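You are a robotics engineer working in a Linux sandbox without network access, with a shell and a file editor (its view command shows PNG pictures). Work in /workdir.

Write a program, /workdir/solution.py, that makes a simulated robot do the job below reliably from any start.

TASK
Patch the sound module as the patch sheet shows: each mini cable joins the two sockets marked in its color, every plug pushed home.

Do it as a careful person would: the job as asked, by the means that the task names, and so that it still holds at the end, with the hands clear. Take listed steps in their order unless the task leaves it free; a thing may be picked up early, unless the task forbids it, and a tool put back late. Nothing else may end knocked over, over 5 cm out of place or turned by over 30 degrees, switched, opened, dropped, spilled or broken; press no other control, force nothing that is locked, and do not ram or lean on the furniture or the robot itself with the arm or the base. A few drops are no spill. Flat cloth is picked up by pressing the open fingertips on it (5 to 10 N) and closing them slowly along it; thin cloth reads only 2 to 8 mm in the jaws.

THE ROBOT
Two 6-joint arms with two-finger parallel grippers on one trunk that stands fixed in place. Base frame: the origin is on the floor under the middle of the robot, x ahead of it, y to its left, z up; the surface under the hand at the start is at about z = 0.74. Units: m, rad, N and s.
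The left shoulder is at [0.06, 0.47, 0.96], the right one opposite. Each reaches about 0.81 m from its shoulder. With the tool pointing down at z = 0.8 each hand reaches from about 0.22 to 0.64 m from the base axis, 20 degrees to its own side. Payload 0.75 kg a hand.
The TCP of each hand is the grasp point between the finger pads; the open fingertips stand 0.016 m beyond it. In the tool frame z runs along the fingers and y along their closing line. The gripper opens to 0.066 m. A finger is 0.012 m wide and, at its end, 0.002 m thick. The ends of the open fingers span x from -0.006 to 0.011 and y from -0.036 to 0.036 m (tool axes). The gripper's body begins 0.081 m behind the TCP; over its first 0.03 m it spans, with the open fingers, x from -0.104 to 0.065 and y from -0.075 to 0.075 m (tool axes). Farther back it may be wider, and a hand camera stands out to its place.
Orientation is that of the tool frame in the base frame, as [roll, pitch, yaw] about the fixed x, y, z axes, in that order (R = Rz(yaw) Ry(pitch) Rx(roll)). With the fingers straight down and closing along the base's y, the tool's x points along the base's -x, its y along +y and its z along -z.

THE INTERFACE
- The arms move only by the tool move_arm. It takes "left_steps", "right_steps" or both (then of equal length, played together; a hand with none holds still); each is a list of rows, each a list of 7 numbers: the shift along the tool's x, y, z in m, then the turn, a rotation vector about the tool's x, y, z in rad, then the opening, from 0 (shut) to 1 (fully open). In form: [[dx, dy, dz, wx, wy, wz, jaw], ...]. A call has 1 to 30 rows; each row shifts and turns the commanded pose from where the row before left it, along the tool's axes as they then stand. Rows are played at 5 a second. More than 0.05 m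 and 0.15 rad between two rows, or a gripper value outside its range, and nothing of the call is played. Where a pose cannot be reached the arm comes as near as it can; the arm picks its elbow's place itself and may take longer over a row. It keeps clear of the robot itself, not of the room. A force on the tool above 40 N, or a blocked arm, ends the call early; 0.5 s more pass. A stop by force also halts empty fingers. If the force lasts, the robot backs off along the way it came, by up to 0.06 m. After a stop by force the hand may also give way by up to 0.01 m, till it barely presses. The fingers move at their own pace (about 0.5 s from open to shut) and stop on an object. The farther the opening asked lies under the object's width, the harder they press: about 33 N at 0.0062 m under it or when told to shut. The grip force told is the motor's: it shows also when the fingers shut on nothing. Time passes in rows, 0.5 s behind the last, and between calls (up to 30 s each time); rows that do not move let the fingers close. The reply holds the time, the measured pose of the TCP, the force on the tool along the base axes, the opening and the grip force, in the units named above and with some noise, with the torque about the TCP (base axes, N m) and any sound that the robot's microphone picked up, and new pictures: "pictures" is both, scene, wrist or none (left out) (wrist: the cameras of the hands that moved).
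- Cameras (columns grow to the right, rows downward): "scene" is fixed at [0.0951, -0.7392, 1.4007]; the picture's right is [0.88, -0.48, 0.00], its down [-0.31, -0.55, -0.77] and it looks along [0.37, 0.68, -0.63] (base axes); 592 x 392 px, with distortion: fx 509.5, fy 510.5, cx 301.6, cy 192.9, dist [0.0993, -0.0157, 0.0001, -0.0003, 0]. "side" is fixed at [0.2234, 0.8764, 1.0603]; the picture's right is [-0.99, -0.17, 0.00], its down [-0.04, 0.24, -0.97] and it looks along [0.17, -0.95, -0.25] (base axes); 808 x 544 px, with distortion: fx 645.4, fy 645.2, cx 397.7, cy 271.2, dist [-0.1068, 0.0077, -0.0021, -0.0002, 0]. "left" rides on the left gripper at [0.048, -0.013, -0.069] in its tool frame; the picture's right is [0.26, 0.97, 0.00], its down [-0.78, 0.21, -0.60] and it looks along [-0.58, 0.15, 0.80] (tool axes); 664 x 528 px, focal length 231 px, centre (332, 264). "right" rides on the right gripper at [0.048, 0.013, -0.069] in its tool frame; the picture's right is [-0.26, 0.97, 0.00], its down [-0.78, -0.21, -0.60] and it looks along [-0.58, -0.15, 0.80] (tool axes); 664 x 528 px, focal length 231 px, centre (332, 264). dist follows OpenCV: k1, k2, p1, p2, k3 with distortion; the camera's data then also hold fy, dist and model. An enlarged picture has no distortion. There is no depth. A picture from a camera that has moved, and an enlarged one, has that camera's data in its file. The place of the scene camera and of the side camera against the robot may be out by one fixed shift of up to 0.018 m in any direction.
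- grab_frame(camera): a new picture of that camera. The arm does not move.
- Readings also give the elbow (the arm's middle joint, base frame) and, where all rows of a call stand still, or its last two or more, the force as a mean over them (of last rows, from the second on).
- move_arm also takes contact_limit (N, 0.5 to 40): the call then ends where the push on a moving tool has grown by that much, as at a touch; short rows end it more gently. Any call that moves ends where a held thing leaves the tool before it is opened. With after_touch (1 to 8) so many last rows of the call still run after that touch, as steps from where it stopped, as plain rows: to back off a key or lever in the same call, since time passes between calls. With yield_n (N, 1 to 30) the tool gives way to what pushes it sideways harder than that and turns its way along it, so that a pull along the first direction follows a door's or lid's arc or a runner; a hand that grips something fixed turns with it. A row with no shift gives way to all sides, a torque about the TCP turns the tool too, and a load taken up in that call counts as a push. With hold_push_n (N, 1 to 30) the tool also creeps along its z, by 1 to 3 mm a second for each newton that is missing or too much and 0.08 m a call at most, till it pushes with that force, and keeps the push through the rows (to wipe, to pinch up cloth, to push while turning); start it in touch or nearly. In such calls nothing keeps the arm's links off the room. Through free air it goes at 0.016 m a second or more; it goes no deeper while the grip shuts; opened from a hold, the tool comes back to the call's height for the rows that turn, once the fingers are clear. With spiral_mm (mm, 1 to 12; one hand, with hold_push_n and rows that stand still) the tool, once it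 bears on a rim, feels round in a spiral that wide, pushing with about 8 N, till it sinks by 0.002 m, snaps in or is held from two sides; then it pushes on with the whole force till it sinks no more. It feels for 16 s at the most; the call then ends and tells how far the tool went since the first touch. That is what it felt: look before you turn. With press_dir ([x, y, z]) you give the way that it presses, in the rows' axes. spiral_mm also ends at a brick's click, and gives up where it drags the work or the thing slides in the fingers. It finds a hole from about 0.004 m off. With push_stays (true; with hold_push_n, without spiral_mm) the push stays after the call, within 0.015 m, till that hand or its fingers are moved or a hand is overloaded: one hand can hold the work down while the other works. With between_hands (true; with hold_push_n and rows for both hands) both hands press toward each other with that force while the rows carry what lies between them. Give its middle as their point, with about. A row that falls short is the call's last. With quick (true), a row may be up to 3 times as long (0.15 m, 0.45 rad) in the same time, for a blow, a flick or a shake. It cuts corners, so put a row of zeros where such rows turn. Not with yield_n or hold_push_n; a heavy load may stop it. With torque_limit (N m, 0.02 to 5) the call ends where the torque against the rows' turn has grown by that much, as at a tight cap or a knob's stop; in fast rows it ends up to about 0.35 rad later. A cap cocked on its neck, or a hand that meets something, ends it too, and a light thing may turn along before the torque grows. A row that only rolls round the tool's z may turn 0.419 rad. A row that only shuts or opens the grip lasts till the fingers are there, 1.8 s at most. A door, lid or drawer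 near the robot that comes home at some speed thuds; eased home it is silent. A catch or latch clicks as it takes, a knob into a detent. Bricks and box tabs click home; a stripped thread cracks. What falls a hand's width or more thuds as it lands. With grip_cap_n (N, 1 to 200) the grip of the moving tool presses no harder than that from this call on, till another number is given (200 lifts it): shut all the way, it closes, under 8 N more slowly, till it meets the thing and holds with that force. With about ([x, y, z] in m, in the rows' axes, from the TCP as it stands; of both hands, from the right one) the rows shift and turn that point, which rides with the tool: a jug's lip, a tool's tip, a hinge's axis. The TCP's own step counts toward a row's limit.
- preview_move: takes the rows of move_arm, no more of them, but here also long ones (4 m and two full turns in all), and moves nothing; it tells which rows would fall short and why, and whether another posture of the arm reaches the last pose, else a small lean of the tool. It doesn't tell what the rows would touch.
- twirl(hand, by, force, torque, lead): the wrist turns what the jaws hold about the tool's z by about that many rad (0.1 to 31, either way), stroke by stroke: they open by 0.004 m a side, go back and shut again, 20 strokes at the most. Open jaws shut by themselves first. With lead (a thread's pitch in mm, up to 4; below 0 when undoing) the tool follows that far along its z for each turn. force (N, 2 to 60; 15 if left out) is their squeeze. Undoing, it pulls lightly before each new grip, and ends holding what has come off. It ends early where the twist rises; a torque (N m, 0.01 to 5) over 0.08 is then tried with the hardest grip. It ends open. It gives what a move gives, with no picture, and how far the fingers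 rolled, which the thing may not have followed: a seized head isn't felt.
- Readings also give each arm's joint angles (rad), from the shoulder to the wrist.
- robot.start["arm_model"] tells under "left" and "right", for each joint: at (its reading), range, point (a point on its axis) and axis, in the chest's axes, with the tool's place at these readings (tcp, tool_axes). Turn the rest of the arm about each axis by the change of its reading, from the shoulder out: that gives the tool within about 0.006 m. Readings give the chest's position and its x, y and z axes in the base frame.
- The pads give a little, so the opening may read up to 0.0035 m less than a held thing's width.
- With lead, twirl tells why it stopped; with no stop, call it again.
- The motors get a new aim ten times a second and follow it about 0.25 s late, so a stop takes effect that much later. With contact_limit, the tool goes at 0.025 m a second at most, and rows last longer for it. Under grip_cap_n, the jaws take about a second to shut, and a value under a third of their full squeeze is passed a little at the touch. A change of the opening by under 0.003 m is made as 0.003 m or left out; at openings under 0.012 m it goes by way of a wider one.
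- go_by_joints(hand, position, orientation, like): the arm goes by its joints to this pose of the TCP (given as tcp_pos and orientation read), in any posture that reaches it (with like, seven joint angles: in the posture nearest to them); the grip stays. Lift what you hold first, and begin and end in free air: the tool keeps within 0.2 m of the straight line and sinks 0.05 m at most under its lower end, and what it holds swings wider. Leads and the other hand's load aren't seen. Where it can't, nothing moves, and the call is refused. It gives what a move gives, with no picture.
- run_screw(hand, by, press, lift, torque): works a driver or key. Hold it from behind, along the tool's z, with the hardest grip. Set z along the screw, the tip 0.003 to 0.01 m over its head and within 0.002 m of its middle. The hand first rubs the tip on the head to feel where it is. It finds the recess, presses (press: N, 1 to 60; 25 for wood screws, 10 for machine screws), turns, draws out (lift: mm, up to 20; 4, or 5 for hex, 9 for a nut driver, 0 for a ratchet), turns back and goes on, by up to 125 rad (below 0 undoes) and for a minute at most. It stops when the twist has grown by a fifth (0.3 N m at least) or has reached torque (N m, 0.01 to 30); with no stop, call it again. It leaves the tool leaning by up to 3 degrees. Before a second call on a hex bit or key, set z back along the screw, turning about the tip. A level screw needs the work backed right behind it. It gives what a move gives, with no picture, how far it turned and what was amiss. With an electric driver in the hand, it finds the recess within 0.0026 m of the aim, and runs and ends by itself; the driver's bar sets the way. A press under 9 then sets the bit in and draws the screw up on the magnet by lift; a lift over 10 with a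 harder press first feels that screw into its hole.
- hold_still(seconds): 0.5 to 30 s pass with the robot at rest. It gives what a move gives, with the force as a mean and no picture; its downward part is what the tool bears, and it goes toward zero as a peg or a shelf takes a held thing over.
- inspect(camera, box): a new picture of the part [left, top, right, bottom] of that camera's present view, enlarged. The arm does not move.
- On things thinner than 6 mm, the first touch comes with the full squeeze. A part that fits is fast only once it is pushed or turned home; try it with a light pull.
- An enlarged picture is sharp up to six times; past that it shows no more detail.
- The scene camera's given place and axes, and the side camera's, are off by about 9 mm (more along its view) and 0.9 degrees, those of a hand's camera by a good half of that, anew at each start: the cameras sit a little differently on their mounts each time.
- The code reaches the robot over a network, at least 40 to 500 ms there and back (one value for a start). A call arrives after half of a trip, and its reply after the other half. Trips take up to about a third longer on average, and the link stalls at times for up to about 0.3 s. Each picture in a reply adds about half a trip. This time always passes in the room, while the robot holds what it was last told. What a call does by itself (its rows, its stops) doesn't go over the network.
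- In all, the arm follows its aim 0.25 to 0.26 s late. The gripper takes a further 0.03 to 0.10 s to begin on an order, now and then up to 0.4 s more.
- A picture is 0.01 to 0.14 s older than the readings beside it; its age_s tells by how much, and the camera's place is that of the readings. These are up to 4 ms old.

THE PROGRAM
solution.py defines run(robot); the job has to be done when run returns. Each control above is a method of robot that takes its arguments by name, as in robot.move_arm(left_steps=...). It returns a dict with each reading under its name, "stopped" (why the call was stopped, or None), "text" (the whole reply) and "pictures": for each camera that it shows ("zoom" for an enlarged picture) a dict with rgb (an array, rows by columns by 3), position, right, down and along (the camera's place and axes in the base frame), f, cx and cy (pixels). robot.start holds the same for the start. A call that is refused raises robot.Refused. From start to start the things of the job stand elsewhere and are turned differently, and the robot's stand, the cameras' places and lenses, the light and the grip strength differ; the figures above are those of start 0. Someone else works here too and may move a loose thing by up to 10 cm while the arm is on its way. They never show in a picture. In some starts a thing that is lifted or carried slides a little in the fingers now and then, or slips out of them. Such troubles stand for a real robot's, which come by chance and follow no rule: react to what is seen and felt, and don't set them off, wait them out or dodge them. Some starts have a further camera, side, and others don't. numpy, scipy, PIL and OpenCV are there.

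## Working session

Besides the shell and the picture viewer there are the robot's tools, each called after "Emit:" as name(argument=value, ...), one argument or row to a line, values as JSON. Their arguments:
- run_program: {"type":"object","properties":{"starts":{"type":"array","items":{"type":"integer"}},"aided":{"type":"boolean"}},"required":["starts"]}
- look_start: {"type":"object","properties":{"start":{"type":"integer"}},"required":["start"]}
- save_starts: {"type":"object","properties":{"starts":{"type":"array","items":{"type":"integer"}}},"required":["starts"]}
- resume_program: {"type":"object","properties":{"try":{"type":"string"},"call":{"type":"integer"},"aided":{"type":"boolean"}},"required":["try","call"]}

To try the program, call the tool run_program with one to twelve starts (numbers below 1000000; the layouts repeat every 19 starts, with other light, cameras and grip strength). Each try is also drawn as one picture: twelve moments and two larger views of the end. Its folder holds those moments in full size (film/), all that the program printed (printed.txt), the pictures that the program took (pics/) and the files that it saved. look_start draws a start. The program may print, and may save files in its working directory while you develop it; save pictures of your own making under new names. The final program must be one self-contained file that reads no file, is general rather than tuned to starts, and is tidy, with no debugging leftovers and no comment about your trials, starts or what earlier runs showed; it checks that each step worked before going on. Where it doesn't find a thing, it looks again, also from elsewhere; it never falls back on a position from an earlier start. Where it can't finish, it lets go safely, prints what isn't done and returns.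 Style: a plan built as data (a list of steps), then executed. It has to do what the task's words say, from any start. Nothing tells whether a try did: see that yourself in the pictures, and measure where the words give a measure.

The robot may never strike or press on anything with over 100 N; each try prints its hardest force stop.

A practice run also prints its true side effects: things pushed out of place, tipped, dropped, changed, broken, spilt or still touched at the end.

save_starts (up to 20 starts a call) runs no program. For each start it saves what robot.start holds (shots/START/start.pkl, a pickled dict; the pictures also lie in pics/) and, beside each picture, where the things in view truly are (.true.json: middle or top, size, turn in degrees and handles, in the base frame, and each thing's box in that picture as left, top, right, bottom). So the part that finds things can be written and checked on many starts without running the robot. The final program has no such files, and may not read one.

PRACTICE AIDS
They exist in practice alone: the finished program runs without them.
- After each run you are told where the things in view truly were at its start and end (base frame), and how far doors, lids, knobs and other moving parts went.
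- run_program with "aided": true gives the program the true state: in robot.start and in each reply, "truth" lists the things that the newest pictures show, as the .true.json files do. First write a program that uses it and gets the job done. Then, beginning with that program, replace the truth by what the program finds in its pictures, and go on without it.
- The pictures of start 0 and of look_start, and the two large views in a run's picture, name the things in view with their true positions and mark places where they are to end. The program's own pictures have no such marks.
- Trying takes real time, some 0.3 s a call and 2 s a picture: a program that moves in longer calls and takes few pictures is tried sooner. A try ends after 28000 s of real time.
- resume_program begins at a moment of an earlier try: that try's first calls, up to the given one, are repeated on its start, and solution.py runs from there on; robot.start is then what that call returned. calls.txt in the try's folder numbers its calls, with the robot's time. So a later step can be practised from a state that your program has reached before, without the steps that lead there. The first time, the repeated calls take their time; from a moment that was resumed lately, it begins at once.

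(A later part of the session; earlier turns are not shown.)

```bash
cd /workdir && cat src/i_hold.py
```

```text
# ------------------------------------------------------------- holding plugs

class Hold:
    """A way to hold a plug.

    angle is that between the fingers and the pin, which leans toward the camera; the fingers
    meet the axis so far back from the pin's tip, and so deep along their own length.
    """

    def __init__(self, angle, back, depth):
        self.angle, self.back = np.asarray(angle), back
        self.point = np.array([FINGER_MIDDLE, 0, FINGER_END - depth])

    def tool(self, plug, closing):
        """Tool poses that hold the plug so, once fingers that close along the given directions have squared it."""
        axis, angle = unit(plug[:3, 2] - (closing @ plug[:3, 2])[..., None] * closing), self.angle[..., None]
        z = axis * np.cos(angle) + np.cross(axis, closing) * np.sin(angle)
        axes = np.stack(np.broadcast_arrays(np.cross(closing, z), closing, z), -1)
        return frame(axes, on_axis(plug, self.back) - axes @ self.point)

    def plug(self):
        """The plug's frame in the tool frame."""
        return plug_frame(self.point, about(Y, self.angle)[:, 2], self.back)


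# Holds for plugging in; the flatter ones reach farther.
INSERTS = [Hold(angle * DEG, 0.030, 0.009) for angle in (48, 52, 56)]
# A hold that keeps the fingers clear of a cable that curls behind its plug.
BY_THE_FRONT = Hold(75 * DEG, 0.021, 0.008)
PICK_DEPTH, NARROW, ONE_PLUG = 0.0038, 0.024, (0.006, 0.0115)
CABLE, HANGING_Z = 0.3, 1.0


class Grip:
    """What a hand holds: a cable's colour and the plug's frame in the tool frame."""

    def __init__(self, colour, plug):
        self.colour, self.plug, self.sightings = colour, plug, []
        self.socket = None  # the socket that the pin is in
        self.curled = False  # whether the cable's other plug has evaded a hand

    def note(self, plug, eye):
        """Take in one more sighting from the eye: the median of the last few counts, till the plug is seen to move."""
        if length(unit(on_axis(plug, PIN) - eye) - unit(on_axis(self.plug, PIN) - eye)) > 0.004:
            self.sightings.clear()
        self.sightings.append(on_axis(plug, np.array([0, BARREL_END])))
        tip, rear = np.median(self.sightings[-5:], 0)
        self.plug = plug_frame(tip, unit(tip - rear))

    def misfit(self):
        """How far the plug is from sitting as it should for plugging in; up to 1 is good."""
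        axis, offset = self.plug[:3, 2], self.plug[:3, 3] - INSERTS[0].point
        return max(abs(np.cross(offset, axis)[1]) / 0.005, abs(offset @ axis - 0.031) / 0.007,
                   abs(np.arctan2(axis[0], axis[2]) / DEG - 50) / 13, abs(axis[1]) / 0.3) if self.sightings else np.inf


def upright(held, point, back, headings):
    """Tool poses, toward the headings, that have a held plug pin down through point, so far back from its tip."""
    axes = aligning(held[:3, 2], -Z)
    axes = about(Z, headings - np.arctan2(axes[1, 2], axes[0, 2])) @ axes
    return frame(axes, point - axes @ on_axis(held, back))


def facing(plug):
    """A frame at the plug's middle with x along its pin and z toward the origin, as far as that goes."""
    middle, x = on_axis(plug, PLUG_MIDDLE), plug[:3, 2]
    y = unit(np.cross(x, middle))
    return frame(np.transpose([x, y, np.cross(x, y)]), middle)


def fit_grip(arm, picture):
    """Measure in a picture how the plug sits in the fingers; tells whether it was seen."""
    grip, tool, fits = arm.grip, inverse(arm.mount), []
    likeness, between = picture.likeness(grip.colour), tool @ frame(about(X, np.pi / 2))
    for slide in (0, -0.006, 0.006, -0.012, 0.012):
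        fits.append(fit_plug(picture, likeness, tool @ grip.plug @ shift(slide * Z), between, (0.002, 0.2)))
        if fits[-1][1] > 0.72:
            break
    plug, share = max(fits, key=lambda fit: fit[1])
    g = arm.mount @ plug; print('   grip', round(share, 2), (carry(inverse(g), INSERTS[0].point) * 1e3).round(1), np.degrees(np.arctan2(g[:2, 2], g[2, 2])).round(1))  # DEV
    if share > 0.5:
        grip.note(arm.mount @ plug, arm.mount[:3, 3])
    return share > 0.5


class Handling:
    """Picks a cable up and passes its ends between the hands till both hold them fit to plug in."""

    def __init__(self, rig, survey):
        self.rig, self.survey, self.world, self.arms = rig, survey, rig.world, rig.arms

    def sight(self, arm, colour, plug, spread=0.025):
        """The plug that is expected about there, as the hand sees it now. Looks again, and wider."""
        for spread in (spread, 0.06, 0.11):
            picture = self.rig.look(arm, on_axis(plug, PLUG_MIDDLE), 2 * spread + 0.06)
            plane = picture.pose @ facing(inverse(picture.pose) @ plug)
            swing, scales = (72 * DEG, (0.64, 0.8, 1, 1.25, 1.55)) if spread > 0.04 else (36 * DEG, (0.88, 1, 1.14))
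            seen = plugs_in(picture, colour, plane, spread, swing, scales, (spread, 0.2))
            gaps = [length(on_axis(near, PLUG_MIDDLE) - plane[:3, 3]) for near in seen]
            if seen and min(gaps) < 1.3 * spread:
                return seen[np.argmin(gaps)]
            print('   not seen', spread)  # DEV
            self.rig.wait(1)
        raise Trouble(f"the {colour} plug is not where it was expected")

    def home_in(self, arm, colour, plug, hold, tolerance, free=False, above=0.0):
        """Bring the open fingers round a plug by sight, or so far above it.

        The tolerance is across the pin, between the fingers and along the pin; it widens as tries go by.
        The hand keeps its attitude, unless the plug hangs free.
        """
        first = plug
        for tries in range(8):
            plug = self.sight(arm, colour, plug, 0.045 if free and not tries else 0.025)
            if free and length(plug[:3, 2] - first[:3, 2]) > 25 * DEG:
                raise Trouble(f"the {arm.name} hand pushes the {colour} plug away")
            offset = carry(inverse(arm.pose), on_axis(plug, hold.back) + above * Z) - hold.point
            pose = hold.tool(plug, arm.pose[:3, 1])
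            turn = length(rotation_vector(inverse(arm.pose) @ pose)) if free and tries < 3 else 0
            print('   home', (offset @ about(Y, hold.angle) * 1e3).round(1), round(turn / DEG, 1), plug[:3, 2].round(2), arm.force)  # DEV
            if max(length(offset @ about(Y, hold.angle) / tolerance), turn / (7 * DEG)) < max(1, 0.3 * tries + 0.1):
                return
            if turn < 5 * DEG:
                pose = arm.pose @ shift(offset)
            aside = length(arm.pose[:2, :3] @ offset) - 0.003 if above else abs(offset[1])
            if length(offset) > 0.04 or aside > arm.opening / 2 - 0.005:
                pose = shift(0.018 * Z) @ pose if above else retracted(pose, 0.022)
            self.rig.straight(arm, pose, pace=0.45)
        raise Trouble(f"the {arm.name} hand does not get round the {colour} plug")

    def shut(self, arm, colour, hold, **options):
        self.rig.set_jaw(arm, 0, **options)
        print('   shut', round(arm.opening, 4), arm.force)  # DEV
        if not ONE_PLUG[0] < arm.opening < ONE_PLUG[1]:
            raise Trouble(f"the {arm.name} hand did not get the {colour} plug alone")
        arm.grip = Grip(colour, hold.plug())

    def see_grip(self, arm):
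        picture = self.rig.look(arm, carry(arm.pose, on_axis(arm.grip.plug, 0.022)), 0.06)
        if not fit_grip(arm, picture):
            arm.grip.sightings.clear()

    # ---- picking a cable off the table

    def pick_options(self, picture, colour, plug):
        """For each hand its best way to pick a lying plug, as (cost, arm, plug, hold, pose).

        No cable should lie under the fingers, nor across the plug, least of all ahead of the fingers.
        """
        rolls, angles, backs = combinations(np.arange(-30, 31, 10) * DEG, np.arange(75, 126, 10) * DEG, np.linspace(0.021, 0.033, 4))
        flat = plug_frame(on_axis(plug, PLUG_MIDDLE), level(plug[:3, 2]), PLUG_MIDDLE)
        across = np.cross(Z, flat[:3, 2])
        poses = Hold(angles, backs, PICK_DEPTH).tool(flat, about(flat[:3, 2], rolls) @ -across)
        likeness = {name: picture.likeness(name) for name in COLOURS}

        def covered(points, colours):
            pixels = picture.pixel(carry(inverse(picture.pose), points))
            return np.max([sample(likeness[name], pixels) for name in colours], 0) > 0.6

        along, aside = combinations(np.linspace(-0.008, 0.008, 13), np.r_[-0.016:-0.007:0.001, 0.0075:0.017:0.001])
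        clutter = covered(on_axis(plug, backs[:, None] + along) + np.outer(aside, across) - 0.003 * Z, COLOURS).mean(1)
        along = np.arange(0.002, 0.07, 0.001)
        crossed = covered(on_axis(plug, along) + 0.004 * Z, set(COLOURS) - {colour})
        burden = (crossed * np.where(along < backs[:, None] + 0.008, 3, 1)).max(1)
        for arm in self.arms:
            joints, margin = arm.solve(poses)
            costs = (3 * (angles - 85 * DEG) ** 2 + 8 * rolls ** 2 + 40 * abs(backs - 0.028)
                     + 5 * np.tanh(8 * clutter) + burden + length(plug[:3, 3] - arm.shoulder)
                     + crowding(self.world.gaps(arm, joints, NARROW)[:, 1:] - 0.003, 0.025).sum(1)
                     + cramp(np.minimum(margin, arm.solve(shift(0.06 * Z) @ poses)[1]))
                     + self.rig.whim * self.rig.chance.normal())
            best = costs.argmin()
            print('      option', arm.name, costs[best].round(1), clutter[best].round(2), burden[best]) if costs[best] < 9 else 0  # DEV
            yield costs[best], arm, plug, Hold(angles[best], backs[best], PICK_DEPTH), poses[best]

    def pick(self, colour):
        """Find the cable, pick it up by one of its plugs and lift it till the other one hangs free."""
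        for picture, plugs in self.survey.search(colour):
            options = [option for plug in plugs for option in self.pick_options(picture, colour, plug)]
            cost, arm, plug, hold, pose = min(options, key=lambda option: option[0])
            print('   pick', [round(float(o[0]), 2) for o in options], arm.name, plug[:3, 3].round(3), np.degrees(hold.angle).round(), hold.back)  # DEV
            if cost < 17:
                break
        else:
            raise Trouble(f"no {colour} plug was found within reach")
        other = self.rig.other(arm)
        arm.jaw = NARROW / FULL_OPENING
        self.rig.route({arm: arm.solve(shift(0.05 * Z) @ pose)[0], other: other.home})
        self.home_in(arm, colour, plug, hold, (0.003, 0.005, 0.004), above=0.007)
        self.touch_down(arm, 0.009)
        self.rig.set_jaw(arm, 0, grip_cap_n=14)
        if arm.opening > ONE_PLUG[1]:
            self.pass_over_neighbour(arm)
        self.rig.straight(arm, shift(0.01 * Z) @ arm.pose, pace=0.35)
        self.shut(arm, colour, hold, grip_cap_n=200)
        # Drawn forward first, the plug comes out from under a cable that lies across it.
        draws = np.linspace(0, 0.06, 7)
        poses = shift(np.outer(draws, level(plug[:3, 2])) + 0.02 * Z) @ arm.pose
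        joints, margin = arm.solve(poses)
        room = np.minimum(self.world.gaps(arm, joints)[:, 1:].min(1), margin)
        self.rig.straight(arm, poses[(draws + 5 * np.minimum.accumulate(room).clip(None, 0.02)).argmax()], pace=0.35)
        self.rig.straight(arm, shift(0.05 * Z) @ arm.pose)
        self.lift(arm)
        self.see_grip(arm)

    def touch_down(self, arm, distance):
        """Lower the fingertips till they rest lightly on the table."""
        z = arm.pose[2, 3]  # DEV
        self.rig.press(arm, shift(np.outer((0.4, 0.8, 1, 1), -distance * Z)) @ arm.pose, (0, 1, 2, -2))
        print('   touch', round((z - arm.pose[2, 3]) * 1e3, 1), arm.pose[2, 3].round(4), arm.force)  # DEV

    def pass_over_neighbour(self, arm):
        """Another cable is caught beside the plug: narrow the fingers above it, so that they come down inside it."""
        low = arm.pose
        print('   neighbour', round(arm.opening, 4))  # DEV
        self.rig.set_jaw(arm, 0.018)
        for _ in range(4):
            if arm.pose[2, 3] < low[2, 3] + 0.0035:
                self.rig.straight(arm, shift(0.0055 * Z) @ low)
        self.rig.set_jaw(arm, 0.0115)
        self.touch_down(arm, arm.pose[2, 3] - low[2, 3] + 0.002)
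        self.rig.set_jaw(arm, 0)

    def lift(self, arm):
        """Raise the held end, as nearly straight up as the arm can, till the cable hangs clear."""
        outward = level(arm.pose[:3, 3] - arm.shoulder)
        pitches, reaches = combinations(np.arange(0, 131, 10) * DEG, np.arange(-0.15, 0.151, 0.03))
        poses = frame(about(np.cross(outward, Z), pitches) @ arm.pose[:3, :3],
                      (*arm.pose[:2, 3], HANGING_Z + 0.27) + np.outer(reaches, outward))
        self.rig.route({arm: self.rig.cheapest(arm, poses, pitches + 15 * abs(reaches), "up")})

    # ---- taking the hanging end

    def middle(self):
        """Where the hands meet: over the module, so that a cable that slips lands within reach."""
        return np.array([np.clip(self.world.panel[0, 3] - 0.07, 0.31, 0.44), 0, HANGING_Z])

    def presenting(self, arm, hanging):
        """Joints that hold the cable's end so that its other plug hangs at a place.

        One finger is above the other, so a pull cannot swivel the plug, and the cable leaves on the robot's side.
        """
        turns, pitches, rolls = combinations(np.arange(20, 101, 10) * DEG, np.arange(50, 101, 10) * DEG, np.arange(60, 106, 15) * DEG)
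        axes = attitude(-arm.side * turns, pitches, arm.side * rolls)
        cable_end = hanging + (CABLE + 0.01) * Z + 0.02 * axes @ arm.grip.plug[:3, 2]
        poses = frame(axes, cable_end - axes @ on_axis(arm.grip.plug, PLUG_END))
        costs = 0.5 * abs(turns - 60 * DEG) + abs(pitches - 80 * DEG) + abs(rolls - 90 * DEG)
        return self.rig.cheapest(arm, poses, costs, "the middle", further=lambda joints: 0.5 * abs(joints - arm.joints).max(1))

    def letting_hang(self, arm, hanging):
        """Joints that hold the plug pin down at a place."""
        outward, turns = level(hanging - arm.shoulder), np.arange(-70, 71, 10) * DEG
        poses = upright(arm.grip.plug, hanging, PLUG_MIDDLE, np.arctan2(outward[1], outward[0]) + turns)
        costs = abs(turns) + 3 * cramp(arm.solve(shift(-0.06 * Z) @ np.array([poses, retracted(poses, 0.07)]))[1].min(0))
        return self.rig.cheapest(arm, poses, costs, "the middle", further=lambda joints: 0.3 * abs(joints - arm.joints).max(1))

    def approach(self, arm, plug, hold, above, distance, inertia):
        """Joints that stand a distance short of holding a plug that hangs from above, with the hand clear of its cable."""
        turns, leans = combinations(np.arange(-70, 71, 10) * DEG, np.arange(-30, 31, 10) * DEG)
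        sideways = unit(np.cross(-plug[:3, 2], about(Z, turns) @ level(plug[:3, 3] - arm.shoulder)))
        poses = hold.tool(plug, np.cos(leans)[:, None] * sideways + np.outer(np.sin(leans), plug[:3, 2]))
        body = hand_spheres(arm.side, FULL_OPENING)[:BODY_SPHERES]
        centres = body[:, :3] @ np.swapaxes(poses[:, :3, :3], 1, 2) + poses[:, None, :3, 3]
        rear = on_axis(plug, 0.065)
        cable = np.vstack([np.linspace(rear, end, 20) for end in (above, rear + 0.2 * Z, on_axis(plug, 0.14))])
        gaps = (length(centres[:, :, None] - cable) - body[:, 3:]).min((1, 2))
        costs = (6 * (1 - gaps / 0.045).clip(0) ** 2 + 4 * leans ** 2 + 0.5 * turns ** 2
                 + 2 * cramp(arm.solve(poses)[1] / 1.3))
        other = self.rig.other(arm)

        def further(joints):
            near = arm.solve(retracted(arm.links(joints)[0], -distance))[0]
            gaps = gap_between((arm, other), (np.array([joints, near]), other.joints)).min(0)
            return inertia * abs(joints - arm.joints).max(1) + 5 * crowding(gaps, 0.05)

        j = self.rig.cheapest(arm, retracted(poses, distance), costs, "the hanging plug", further=further); k = abs(arm.solve(retracted(poses, distance))[0] - j).sum(1).argmin(); print('   approach', round(turns[k] / DEG), round(leans[k] / DEG), round(gaps[k], 3), j.round(2), plug[:3, 3].round(3), plug[:3, 2].round(2)); return j  # DEV
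        return self.rig.cheapest(arm, retracted(poses, distance), costs, "the hanging plug", further=further)

    def let_hang(self, taker, holder, place):
        """Bring the taker's end down and let it hang. A cable keeps its bends, so it is first drawn straight."""
        self.rig.route({holder: self.presenting(holder, place), taker: self.letting_hang(taker, place + 0.05 * Z)})
        top, bottom = carry(holder.pose, on_axis(holder.grip.plug, PLUG_END + 0.01)), carry(taker.pose, on_axis(taker.grip.plug, PLUG_END))
        taker.grip, holder.grip.curled = None, False
        # The light grip lets the plug slide before the cable is strained.
        self.rig.straight(taker, shift(top - (CABLE - 0.005) * Z - bottom) @ taker.pose, grip_cap_n=1, contact_limit=15)
        print('   stretched', (top - bottom).round(3), round(taker.opening, 4), taker.force, holder.force); self.rig.look(taker)  # DEV
        self.rig.set_jaw(taker, FULL_OPENING, grip_cap_n=200)
        self.rig.straight(taker, retracted(taker.pose, 0.07))
        return self.sight(taker, holder.grip.colour, plug_frame(top - (CABLE - 0.01) * Z, -Z, PLUG_END), 0.045)

    def take_hanging(self, taker, hold):
        """Let the cable hang from the other hand, and take its free end."""
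        holder = self.rig.other(taker)
        colour, hold = holder.grip.colour, BY_THE_FRONT if holder.grip.curled and not taker.grip else hold
        place = self.middle() + 0.02 * holder.side * Y
        plug, above = plug_frame(place, -Z, PLUG_MIDDLE), place + CABLE * Z
        if taker.grip:
            plug = self.let_hang(taker, holder, place)
        else:
            taker.jaw = 1.0
            self.rig.route({holder: self.presenting(holder, place), taker: self.approach(taker, plug, hold, above, 0.13, 0)},
                           floor=HANGING_Z + 0.22)
            self.rig.wait(1.5)
            try:
                plug = self.sight(taker, colour, plug, 0.07)
            except Trouble:
                # A curled cable hangs less far down.
                plug = shift(0.1 * Z) @ plug
                self.rig.route({taker: self.approach(taker, plug, hold, above, 0.13, 0.4)})
                plug = self.sight(taker, colour, plug, 0.07)
        holder.grip.curled = not holder.grip.curled
        self.rig.route({taker: self.approach(taker, plug, hold, above, 0.075, 0.4)})
        self.home_in(taker, colour, plug, hold, (0.003, 0.007, 0.0035), free=True)
        self.shut(taker, colour, hold)
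        holder.grip.curled = False
        self.rig.straight(taker, shift(0.045 * Z) @ retracted(taker.pose, 0.02))
        self.see_grip(taker)

    def spread(self):
        """Hold both ends side by side and leaning forward, so that the slack falls away from the hands."""
        self.rig.route({arm: arm.solve(frame(attitude(-35 * DEG * arm.side, 15 * DEG), self.middle() + (0, 0.105 * arm.side, 0.08)))[0]
                        for arm in self.arms})
        [self.rig.look(arm) for arm in self.arms[:1]]; self.rig.robot.grab_frame(camera='scene')  # DEV

    def lay_down(self):
        """Let go of a held cable, low over the table beside the module."""
        for arm in sorted(self.arms, key=lambda arm: arm.pose[2, 3]):
            if arm.grip and not self.rig.other(arm).grip and arm.grip.colour not in self.world.entered.values():
                self.lift(arm)
                place = self.survey.places()[arm.side < 0]
                for distance in (0.3, 0.04):
                    self.rig.route({arm: self.survey.view(arm, place, distance)})
            if arm.grip:
                self.rig.dropped[arm.grip.colour], arm.grip = arm.pose[:3, 3], None
                self.rig.set_jaw(arm, NARROW)
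                self.rig.withdraw(arm, 0.06)
```

```bash
cd /workdir && cat src/j_socket.py src/k_job.py src/l_run.py
```

```text
# ---------------------------------------------------------------- plugging in

End = collections.namedtuple("End", "arm socket hold cost")
HOVER, FREE_DEPTH, INSIDE = 0.009, 0.007, 0.0036
OVERLOOK = shift((-0.055, 0, 0.08))
# Where to land the pin, try after try: (ahead, aside) from the hole. A picture tells its distance least well.
LANDINGS = np.array([(-2.5, 0), (-2, 0), (-4.5, 0), (0, 0), (-2.5, 2), (-2.5, -2), (-2.5, 0)]) / 1000
# A light zigzag forward over the panel, row by row: the tip's advance, the hand's roll, the depth that is asked.
ZIGZAG = np.transpose([np.interp(np.arange(13), (0, 8, 12), (0, 0.0042, 0.0042)),
                       np.interp(np.arange(13), (0, 8, 12), (0.12, 0.12, 0.05)) * np.sin(np.arange(13) * np.pi / 2),
                       np.interp(np.arange(13), (0, 8, 12), (0.004, 0.006, 0.008))])


def stations(seats):
    """Where a hand passes that plugs in: at its seat, over it, and on its way back."""
    return np.array([seats, OVERLOOK @ seats, retracted(seats, 0.03), retracted(seats, 0.08)])


class Patching:
    """Puts a cable's two pins into their sockets and pushes them home.

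    Neither is pushed home before both are in, so that a cable can always be lifted off and gripped anew.
    """

    def __init__(self, rig, handling):
        self.rig, self.handling, self.world, self.arms = rig, handling, rig.world, rig.arms
        self.order = ()
        self.panel_seen = {}  # for each arm, the panel's pose as its camera last saw it

    def seats(self, arm, socket, held, standing=None):
        """Tool poses that have a held plug home in a socket, and their costs; other plugs are standing in some sockets."""
        headings = np.arange(-110, 111, 5) * DEG
        poses = upright(held, self.world.socket(socket), PIN, headings)
        joints, margins = arm.solve(stations(poses))
        margins[1:] += 0.06
        standing = set(self.world.entered if standing is None else standing) - {socket}
        gaps = self.world.gaps(arm, joints, 0.02, self.world.boxes(standing)).min(0)
        # A push is commanded well below the seat, and the robot refuses commands near its own body.
        gaps = np.c_[gaps, self.world.gaps(arm, arm.solve(shift(-0.06 * Z) @ poses)[0], 0.02, BODY)]
        return poses, (2 * crowding(gaps, 0.025).sum(1) + 3 * cramp(margins.min(0) / 1.6)
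                       + 0.5 * (headings - joints[0, :, 0]) ** 2 + 0.3 * headings ** 2)

    def share_out(self, sockets, standing=None):
        """A cable's ends, each with its best hold and that hold's cost: the left socket goes to the left hand."""
        return [min((End(arm, socket, hold, self.seats(arm, socket, hold.plug(), standing)[1].min()) for hold in INSERTS),
                    key=lambda end: end.cost + 6 * end.hold.angle)
                for arm, socket in zip(self.arms, sorted(sockets, key=lambda socket: socket[::-1]))]

    def choose_order(self):
        """Sort the cables from left to right and from the back, unless another order leaves the hands much more room."""
        wiring = self.world.wiring
        plain = sorted(wiring, key=lambda colour: max((column, -row) for row, column in wiring[colour]))

        @functools.cache
        def cost(colour, earlier):
            ends = self.share_out(wiring[colour], [socket for other in earlier for socket in wiring[other]])
            return sum(end.cost ** 2 for end in ends) + 4 * (colour != plain[len(earlier)])

        self.order = min(itertools.permutations(plain),
                         key=lambda order: sum(cost(colour, frozenset(order[:k])) for k, colour in enumerate(order)))
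        print('   order', self.order)  # DEV

    def ready(self, end):
        """Whether a hand holds its plug so that it can put it into its socket; less will do once the other plug is home."""
        grip = end.arm.grip
        if not grip:
            return False
        allowed = 2 if self.world.seated.intersection(self.world.wiring[grip.colour]) else 1
        return grip.misfit() < allowed and self.seats(end.arm, end.socket, grip.plug)[1].min() < 9 * allowed

    def take_ends(self, ends):
        """Pass the held cable between the hands till both are ready."""
        for _ in range(5):
            unready = [end for end in ends if not self.ready(end)]
            if not unready:
                return
            end = min(unready, key=lambda end: (bool(end.arm.grip), end.arm.pose[2, 3]))
            self.handling.take_hanging(end.arm, end.hold)
        raise Trouble("the plugs sit badly in the hands")

    def hover(self, ends):
        """Bring the hands over their sockets, so that both have room to go down; a hand whose pin is in stays."""
        if all(arm.grip for arm in self.arms) and max(arm.pose[2, 3] for arm in self.arms) > HANGING_Z + 0.15:
            self.handling.spread()
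        options = []
        for end in ends:
            arm = end.arm
            if arm.grip and arm.grip.socket:
                options.append((arm.pose[None], np.zeros(1)))
                continue
            arm.jaw = 0 if arm.grip else NARROW / FULL_OPENING
            poses, costs = self.seats(arm, end.socket, arm.grip.plug if self.ready(end) else end.hold.plug())
            best = np.argsort(costs + self.rig.whim * self.rig.chance.normal(size=len(costs)))[:14]
            options.append((poses[best], costs[best]))
        left, right = (arm.solve(stations(poses))[0] for arm, (poses, _) in zip(self.arms, options))
        gaps = gap_between(self.arms, (left[[0, 0, 1, 3], :, None], right[[0, 1, 1, 0], None])).min(0)
        costs = options[0][1][:, None] + options[1][1] + 6 * crowding(gaps, 0.035)
        if costs.min() == np.inf:
            raise Trouble("the hands cannot reach the sockets")
        print('   hover', costs.min().round(2), gaps.flat[costs.argmin()].round(3))  # DEV
        goals = {arm: arm.solve(OVERLOOK @ poses[best])[0]
                 for arm, (poses, _), best in zip(self.arms, options, np.unravel_index(costs.argmin(), costs.shape))
                 if not (arm.grip and arm.grip.socket)}
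        self.rig.route(goals)
        for end in ends:
            if end.arm in goals:
                self.see_panel(end.arm, end.socket)

    def see_panel(self, arm, socket):
        """Find the panel afresh in a wide picture, if need be from farther back; notices when the module has been moved."""
        marks = [(PANEL.dot(seated) + 0.014 * Z, self.world.entered[seated]) for seated in self.world.seated]
        for spread in (0.05, 0.15):
            picture = self.rig.look(arm, self.world.socket(socket) + 0.02 * Z, 0.3 + spread)
            guesses = frame(about(X, np.array([0, 4, -4]) * DEG)) @ inverse(picture.pose) @ self.world.panel
            sightings = (PANEL.find(picture, guess, spread, marks) for guess in guesses)
            seen = next((seen for seen in sightings if seen is not None), None)
            if seen is not None:
                self.panel_seen[arm] = picture.pose @ seen
                print('   panel', ((self.panel_seen[arm] - self.world.panel)[:3, 3] * 1e3).round(1), PANEL.last[1], round(PANEL.last[2], 2))  # DEV
                if length(carry(self.panel_seen[arm], PANEL.dot(socket)) - self.world.socket(socket)) < 0.04:
                    return
                self.world.place_panel([levelled(picture.pose, seen)])
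                raise Trouble("the module has moved")
            print('   panel not seen')  # DEV
            self.rig.withdraw(arm, 0.05)
        raise Trouble("the panel was not seen")

    def pin(self, arm, socket):
        """The held plug's frame relative to its socket, as the panel was last seen."""
        return inverse(self.panel_seen[arm] @ shift(PANEL.dot(socket))) @ arm.pose @ arm.grip.plug

    def see_pin(self, arm, socket):
        """The same from a new picture of the plug and the panel."""
        target = (carry(self.panel_seen[arm], PANEL.dot(socket)) + carry(arm.pose, arm.grip.plug[:3, 3])) / 2
        for size, spread in ((0.14, 0.015), (0.3, 0.02)):
            picture = self.rig.look(arm, target, size)
            seen = PANEL.find(picture, inverse(picture.pose) @ self.panel_seen[arm], spread)
            if seen is not None:
                self.panel_seen[arm] = picture.pose @ seen
                if not fit_grip(arm, picture):
                    self.handling.see_grip(arm)
                p = self.pin(arm, socket); print('   pin', (p[:3, 3] * 1e3).round(1), np.degrees(p[:2, 2]).round(1), PANEL.last[1], round(PANEL.last[2], 2), arm.force, len(arm.grip.sightings))  # DEV
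                return self.pin(arm, socket)
        raise Trouble("the panel was lost from sight")

    def shifted(self, arm, ways):
        """The tool's pose, shifted along the panel's axes."""
        return shift(np.asarray(ways) @ self.world.panel[:3, :3].T) @ arm.pose

    def line_up(self, arm, socket):
        """By sight, bring the pin's tip a little over the socket with the plug square to the panel."""
        pin = self.pin(arm, socket)
        for height in (0.03, HOVER, HOVER, HOVER):
            tip = carry(arm.pose, arm.grip.plug[:3, 3])
            turn = aligning(arm.pose[:3, :3] @ arm.grip.plug[:3, 2], -self.panel_seen[arm][:3, 2])
            pose = shift(tip) @ frame(turn) @ shift(-tip) @ arm.pose
            way = height * Z - pin[:3, 3]
            self.rig.straight(arm, shift(self.world.panel[:3, :3] @ way) @ pose, pace=0.4)
            self.panel_seen[arm] = shift((self.world.panel - self.panel_seen[arm])[:3, :3] @ way) @ self.panel_seen[arm]
            pin = self.see_pin(arm, socket)
            if arm.grip.misfit() > 2:
                raise Trouble(f"the {arm.grip.colour} plug has shifted in the {arm.name} hand")
            if length(pin[:3, 3] - HOVER * Z) < 0.005 and length(pin[:2, 2]) < 4 * DEG:
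                return

    def steering(self, arm):
        """Joint turns that move the pin's tip.

        First for a metre along each of the panel's axes, by the shoulder and the wrist; then for a metre down by
        the shoulder alone, and how far that takes the tip aside. The other joints rest, and so add no play.
        """
        tip, rear = ((arm.slopes(point) @ self.world.panel[:3, :3]).T for point in on_axis(arm.grip.plug, np.array([0, 0.003])))
        down = SHOULDER / -tip[2, 1]
        return np.linalg.pinv(np.vstack([tip * (SHOULDER + WRIST), (rear - tip) * WRIST]))[:, :3], down, tip @ down + Z

    def feel(self, arm, socket, landing):
        """Aim the tip with the wrist, land it short of the hole, and rub it across till it drops in."""
        ahead = level(arm.pose[:3, 2] @ self.world.panel[:3, :3])
        spot = landing @ (ahead, np.cross(Z, ahead))
        for left in range(4, -1, -1):
            way = spot - self.pin(arm, socket)[:3, 3]
            steer, down, drift = self.steering(arm)
            turns = steer @ way
            height = turns[1] / down[1]
            miss, low = length((way + drift * way[2])[:2]), min(-way[2], height) < 0.004
            print('      aim', ((way + drift * way[2])[:2] * 1e3).round(1), round(height * 1e3, 1), (turns * 1e3).round(1))  # DEV
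            if not left or (miss < 0.002 and not low):
                break
            turns = down * (min(-way[2], height) - HOVER) if low else turns * WRIST
            self.rig.nudge(arm, np.outer((0.4, 0.8, 1), turns))
            self.see_pin(arm, socket)
        rub = ZIGZAG @ (steer @ ahead, np.eye(6)[5], down)
        q = arm.joints  # DEV
        self.rig.nudge(arm, np.vstack([turns * WRIST + np.outer((0.3, 0.8), height * down), turns + rub]), free=False)
        print('      feel', ((arm.joints - q) * 1e3).round(1), ((turns + rub[-1]) * 1e3).round(1), (arm.lead * 1e3).round(1))  # DEV
        pin = self.see_pin(arm, socket)
        if -0.0055 < pin[2, 3] < -0.002 and length(pin[:2, 3]) < 0.003:
            # In the mouth: wiggle it deeper.
            self.rig.nudge(arm, np.outer((0.4, 0.8, 1, 1, 1), steer @ (0, 0, -0.009 - pin[2, 3]))
                           + np.outer((0.06, 0, -0.06, 0, 0), np.eye(6)[5]), free=False)
            print('      wiggle')  # DEV
            pin = self.see_pin(arm, socket)
        return pin

    def enter(self, end):
        """Get the pin into its socket."""
        arm, socket = end.arm, end.socket
        self.line_up(arm, socket)
        for landing in LANDINGS:
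            print('    try', landing * 1e3)  # DEV
            pin = self.feel(arm, socket, landing)
            if pin[2, 3] < -INSIDE and length(pin[:2, 3]) < 0.0045:
                self.world.entered[socket], arm.grip.socket = arm.grip.colour, socket
                return
            if length(pin[:2, 2]) > 7 * DEG or length(pin[:2, 3]) > 0.009:
                self.line_up(arm, socket)
        raise Trouble(f"the {arm.grip.colour} plug did not find its socket")

    def take_standing(self, end):
        """Grip a plug that stands in its socket, unless the hand holds it already."""
        arm, socket = end.arm, end.socket
        if arm.grip:
            return
        seated, colour = socket in self.world.seated, self.world.entered[socket]
        plug = self.panel_seen[arm] @ plug_frame(PANEL.dot(socket), -Z, PIN if seated else FREE_DEPTH)
        if not seated:
            del self.world.entered[socket]
        self.handling.home_in(arm, colour, plug, end.hold, (0.0022, 0.003, 0.0022))
        self.handling.shut(arm, colour, end.hold)
        self.world.entered[socket], arm.grip.socket = colour, socket

    def push_home(self, end):
        """Push the entered plug till it snaps in, and let go of it; one that jams rights itself then."""
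        arm, socket = end.arm, end.socket
        self.take_standing(end)
        colour = arm.grip.colour
        for force in (30, 37, 0):
            pin = self.see_pin(arm, socket)
            if pin[2, 3] > 0.001 - INSIDE or length(pin[:2, 3]) > 0.007:
                arm.grip.socket = None
                del self.world.entered[socket]
                raise Trouble(f"the {colour} plug has left its socket")
            home = pin[2, 3] < -PIN
            if force and not home:
                way = np.r_[-0.7 * on_axis(pin, 0.03)[:2].clip(-0.004, 0.004), -PIN - pin[2, 3]]
                poses = self.shifted(arm, np.outer((0.4, 0.8, 1, 1, 1, 1, 1), way))
                home = "snap" in self.rig.press(arm, poses, force * np.array([0.25, 0.6, 1, 1, 1, 0.5, 0]))["text"]
                print('   push', force, home, (way * 1e3).round(1), arm.force); home and self.see_pin(arm, socket)  # DEV
            if home:
                self.world.seated.add(socket)
                break
        arm.grip = None
        self.rig.set_jaw(arm, NARROW)
        self.rig.withdraw(arm, 0.08)
        if not home:
            raise Trouble(f"the {colour} plug did not go home")

    def draw_out(self, end):
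        """Take a plug straight out of its socket again; lets go of one that stays."""
        arm, socket = end.arm, end.socket
        self.take_standing(end)
        for force in (6, 12, 20):
            if socket in self.world.seated:
                poses = shift(np.outer((0.4, 0.8, 1, 1), PIN * Z)) @ arm.pose
                if "pop" in self.rig.press(arm, poses, -force * np.array([0.3, 0.7, 1, 0]))["text"]:
                    self.world.seated.remove(socket)
        if socket in self.world.seated:
            arm.grip = None
            raise Trouble(f"the {self.world.entered[socket]} plug does not come out")
        arm.grip.socket = None
        del self.world.entered[socket]
        self.rig.straight(arm, shift(0.05 * Z) @ arm.pose, pace=0.35)
        self.handling.see_grip(arm)


# -------------------------------------------------------------------- the job

Step = collections.namedtuple("Step", "subject action arguments", defaults=[()])
PATIENCE = 8


class Job:
    """Builds the plan from the present state of things, and anew after every trouble."""

    def __init__(self, robot):
        self.world = World()
        self.rig = Rig(robot, self.world)
        self.arms = self.rig.arms
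        self.survey = Survey(self.rig)
        self.handling = Handling(self.rig, self.survey)
        self.patching = Patching(self.rig, self.handling)
        self.troubles = collections.Counter()

    def cable_steps(self, colour):
        """The steps that are left for one cable."""
        patching, sockets = self.patching, self.world.wiring[colour]
        if self.world.seated.issuperset(sockets):
            return []
        ends = patching.share_out(sockets)
        held = [end for end in ends if end.arm.grip and end.arm.grip.colour == colour]
        entered = [end for end in ends if end.socket in self.world.entered]
        steps = []
        if not all(end in entered or (end in held and patching.ready(end)) for end in ends):
            if entered:
                steps = [(patching.hover, ends)] * (entered[0] not in held) + [(patching.draw_out, entered.pop())]
            elif not held:
                steps = [(self.handling.pick, colour)]
            steps.append((patching.take_ends, ends))
        if not all(end in entered and end in held for end in ends):
            steps.append((patching.hover, ends))
        steps += [(patching.enter, end) for end in ends if end not in entered]
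        steps += [(patching.push_home, end) for end in ends[::-1] if end not in entered or end.socket not in self.world.seated]
        return [Step(colour, action, arguments) for action, *arguments in steps]

    def plan(self):
        """The steps that are left; what has given too much trouble is left out."""
        if not self.patching.order:
            steps = [Step("survey", action) for action in
                     (self.survey.find_module, self.survey.read_sheet, self.survey.find_cables, self.patching.choose_order)]
        else:
            steps = [step for colour in self.patching.order for step in self.cable_steps(colour)]
        return [step for step in steps if self.troubles[step.subject] < PATIENCE]

    def recover(self, subject):
        """Get the hands clear of whatever went wrong, and see what they still hold."""
        for arm in self.arms:
            low = arm.pose[2, 3] < PANEL_Z + 0.07
            if arm.grip and not arm.grip.socket:
                self.rig.set_jaw(arm, 0, grip_cap_n=200)
                if low:
                    self.rig.straight(arm, shift(0.04 * Z) @ arm.pose, pace=0.35)
                self.handling.see_grip(arm)
            elif not arm.grip and (low or arm.jaw == 0 or self.rig.other(arm).grip):
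                self.rig.set_jaw(arm, max(NARROW, arm.opening), grip_cap_n=200)
                self.rig.withdraw(arm, 0.06)
        if self.troubles[subject] >= PATIENCE:
            self.handling.lay_down()

    def perform(self, steps):
        """Carry steps out till one goes wrong."""
        for step in steps:
            self.rig.whim = 0.3 * min(self.troubles[step.subject], 4)
            try:
                step.action(*step.arguments)
            except (Trouble, self.rig.robot.Refused) as trouble:
                print(f"{step.subject}: {trouble}")
                self.troubles[step.subject] += 1
                for _ in range(3):
                    with contextlib.suppress(Trouble, self.rig.robot.Refused):
                        return self.recover(step.subject)
                return

    def finish(self):
        """Let go of everything, park the hands and tell what is not done."""
        self.perform([Step("parking", self.handling.lay_down)])
        for arm in self.arms:
            arm.grip, arm.jaw = None, 1.0
        self.perform([Step("parking", self.rig.route, ({arm: arm.home for arm in self.arms},))])
        if not self.world.wiring:
            print("Not done: the module and its patch sheet could not be made out.")
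        for colour, sockets in self.world.wiring.items():
            if not all(socket in self.world.seated for socket in sockets):
                print(f"Not done: the {colour} cable is not patched.")


def run(robot):
    job = Job(robot)
    while plan := job.plan():
        job.perform(plan)
    job.finish()
```

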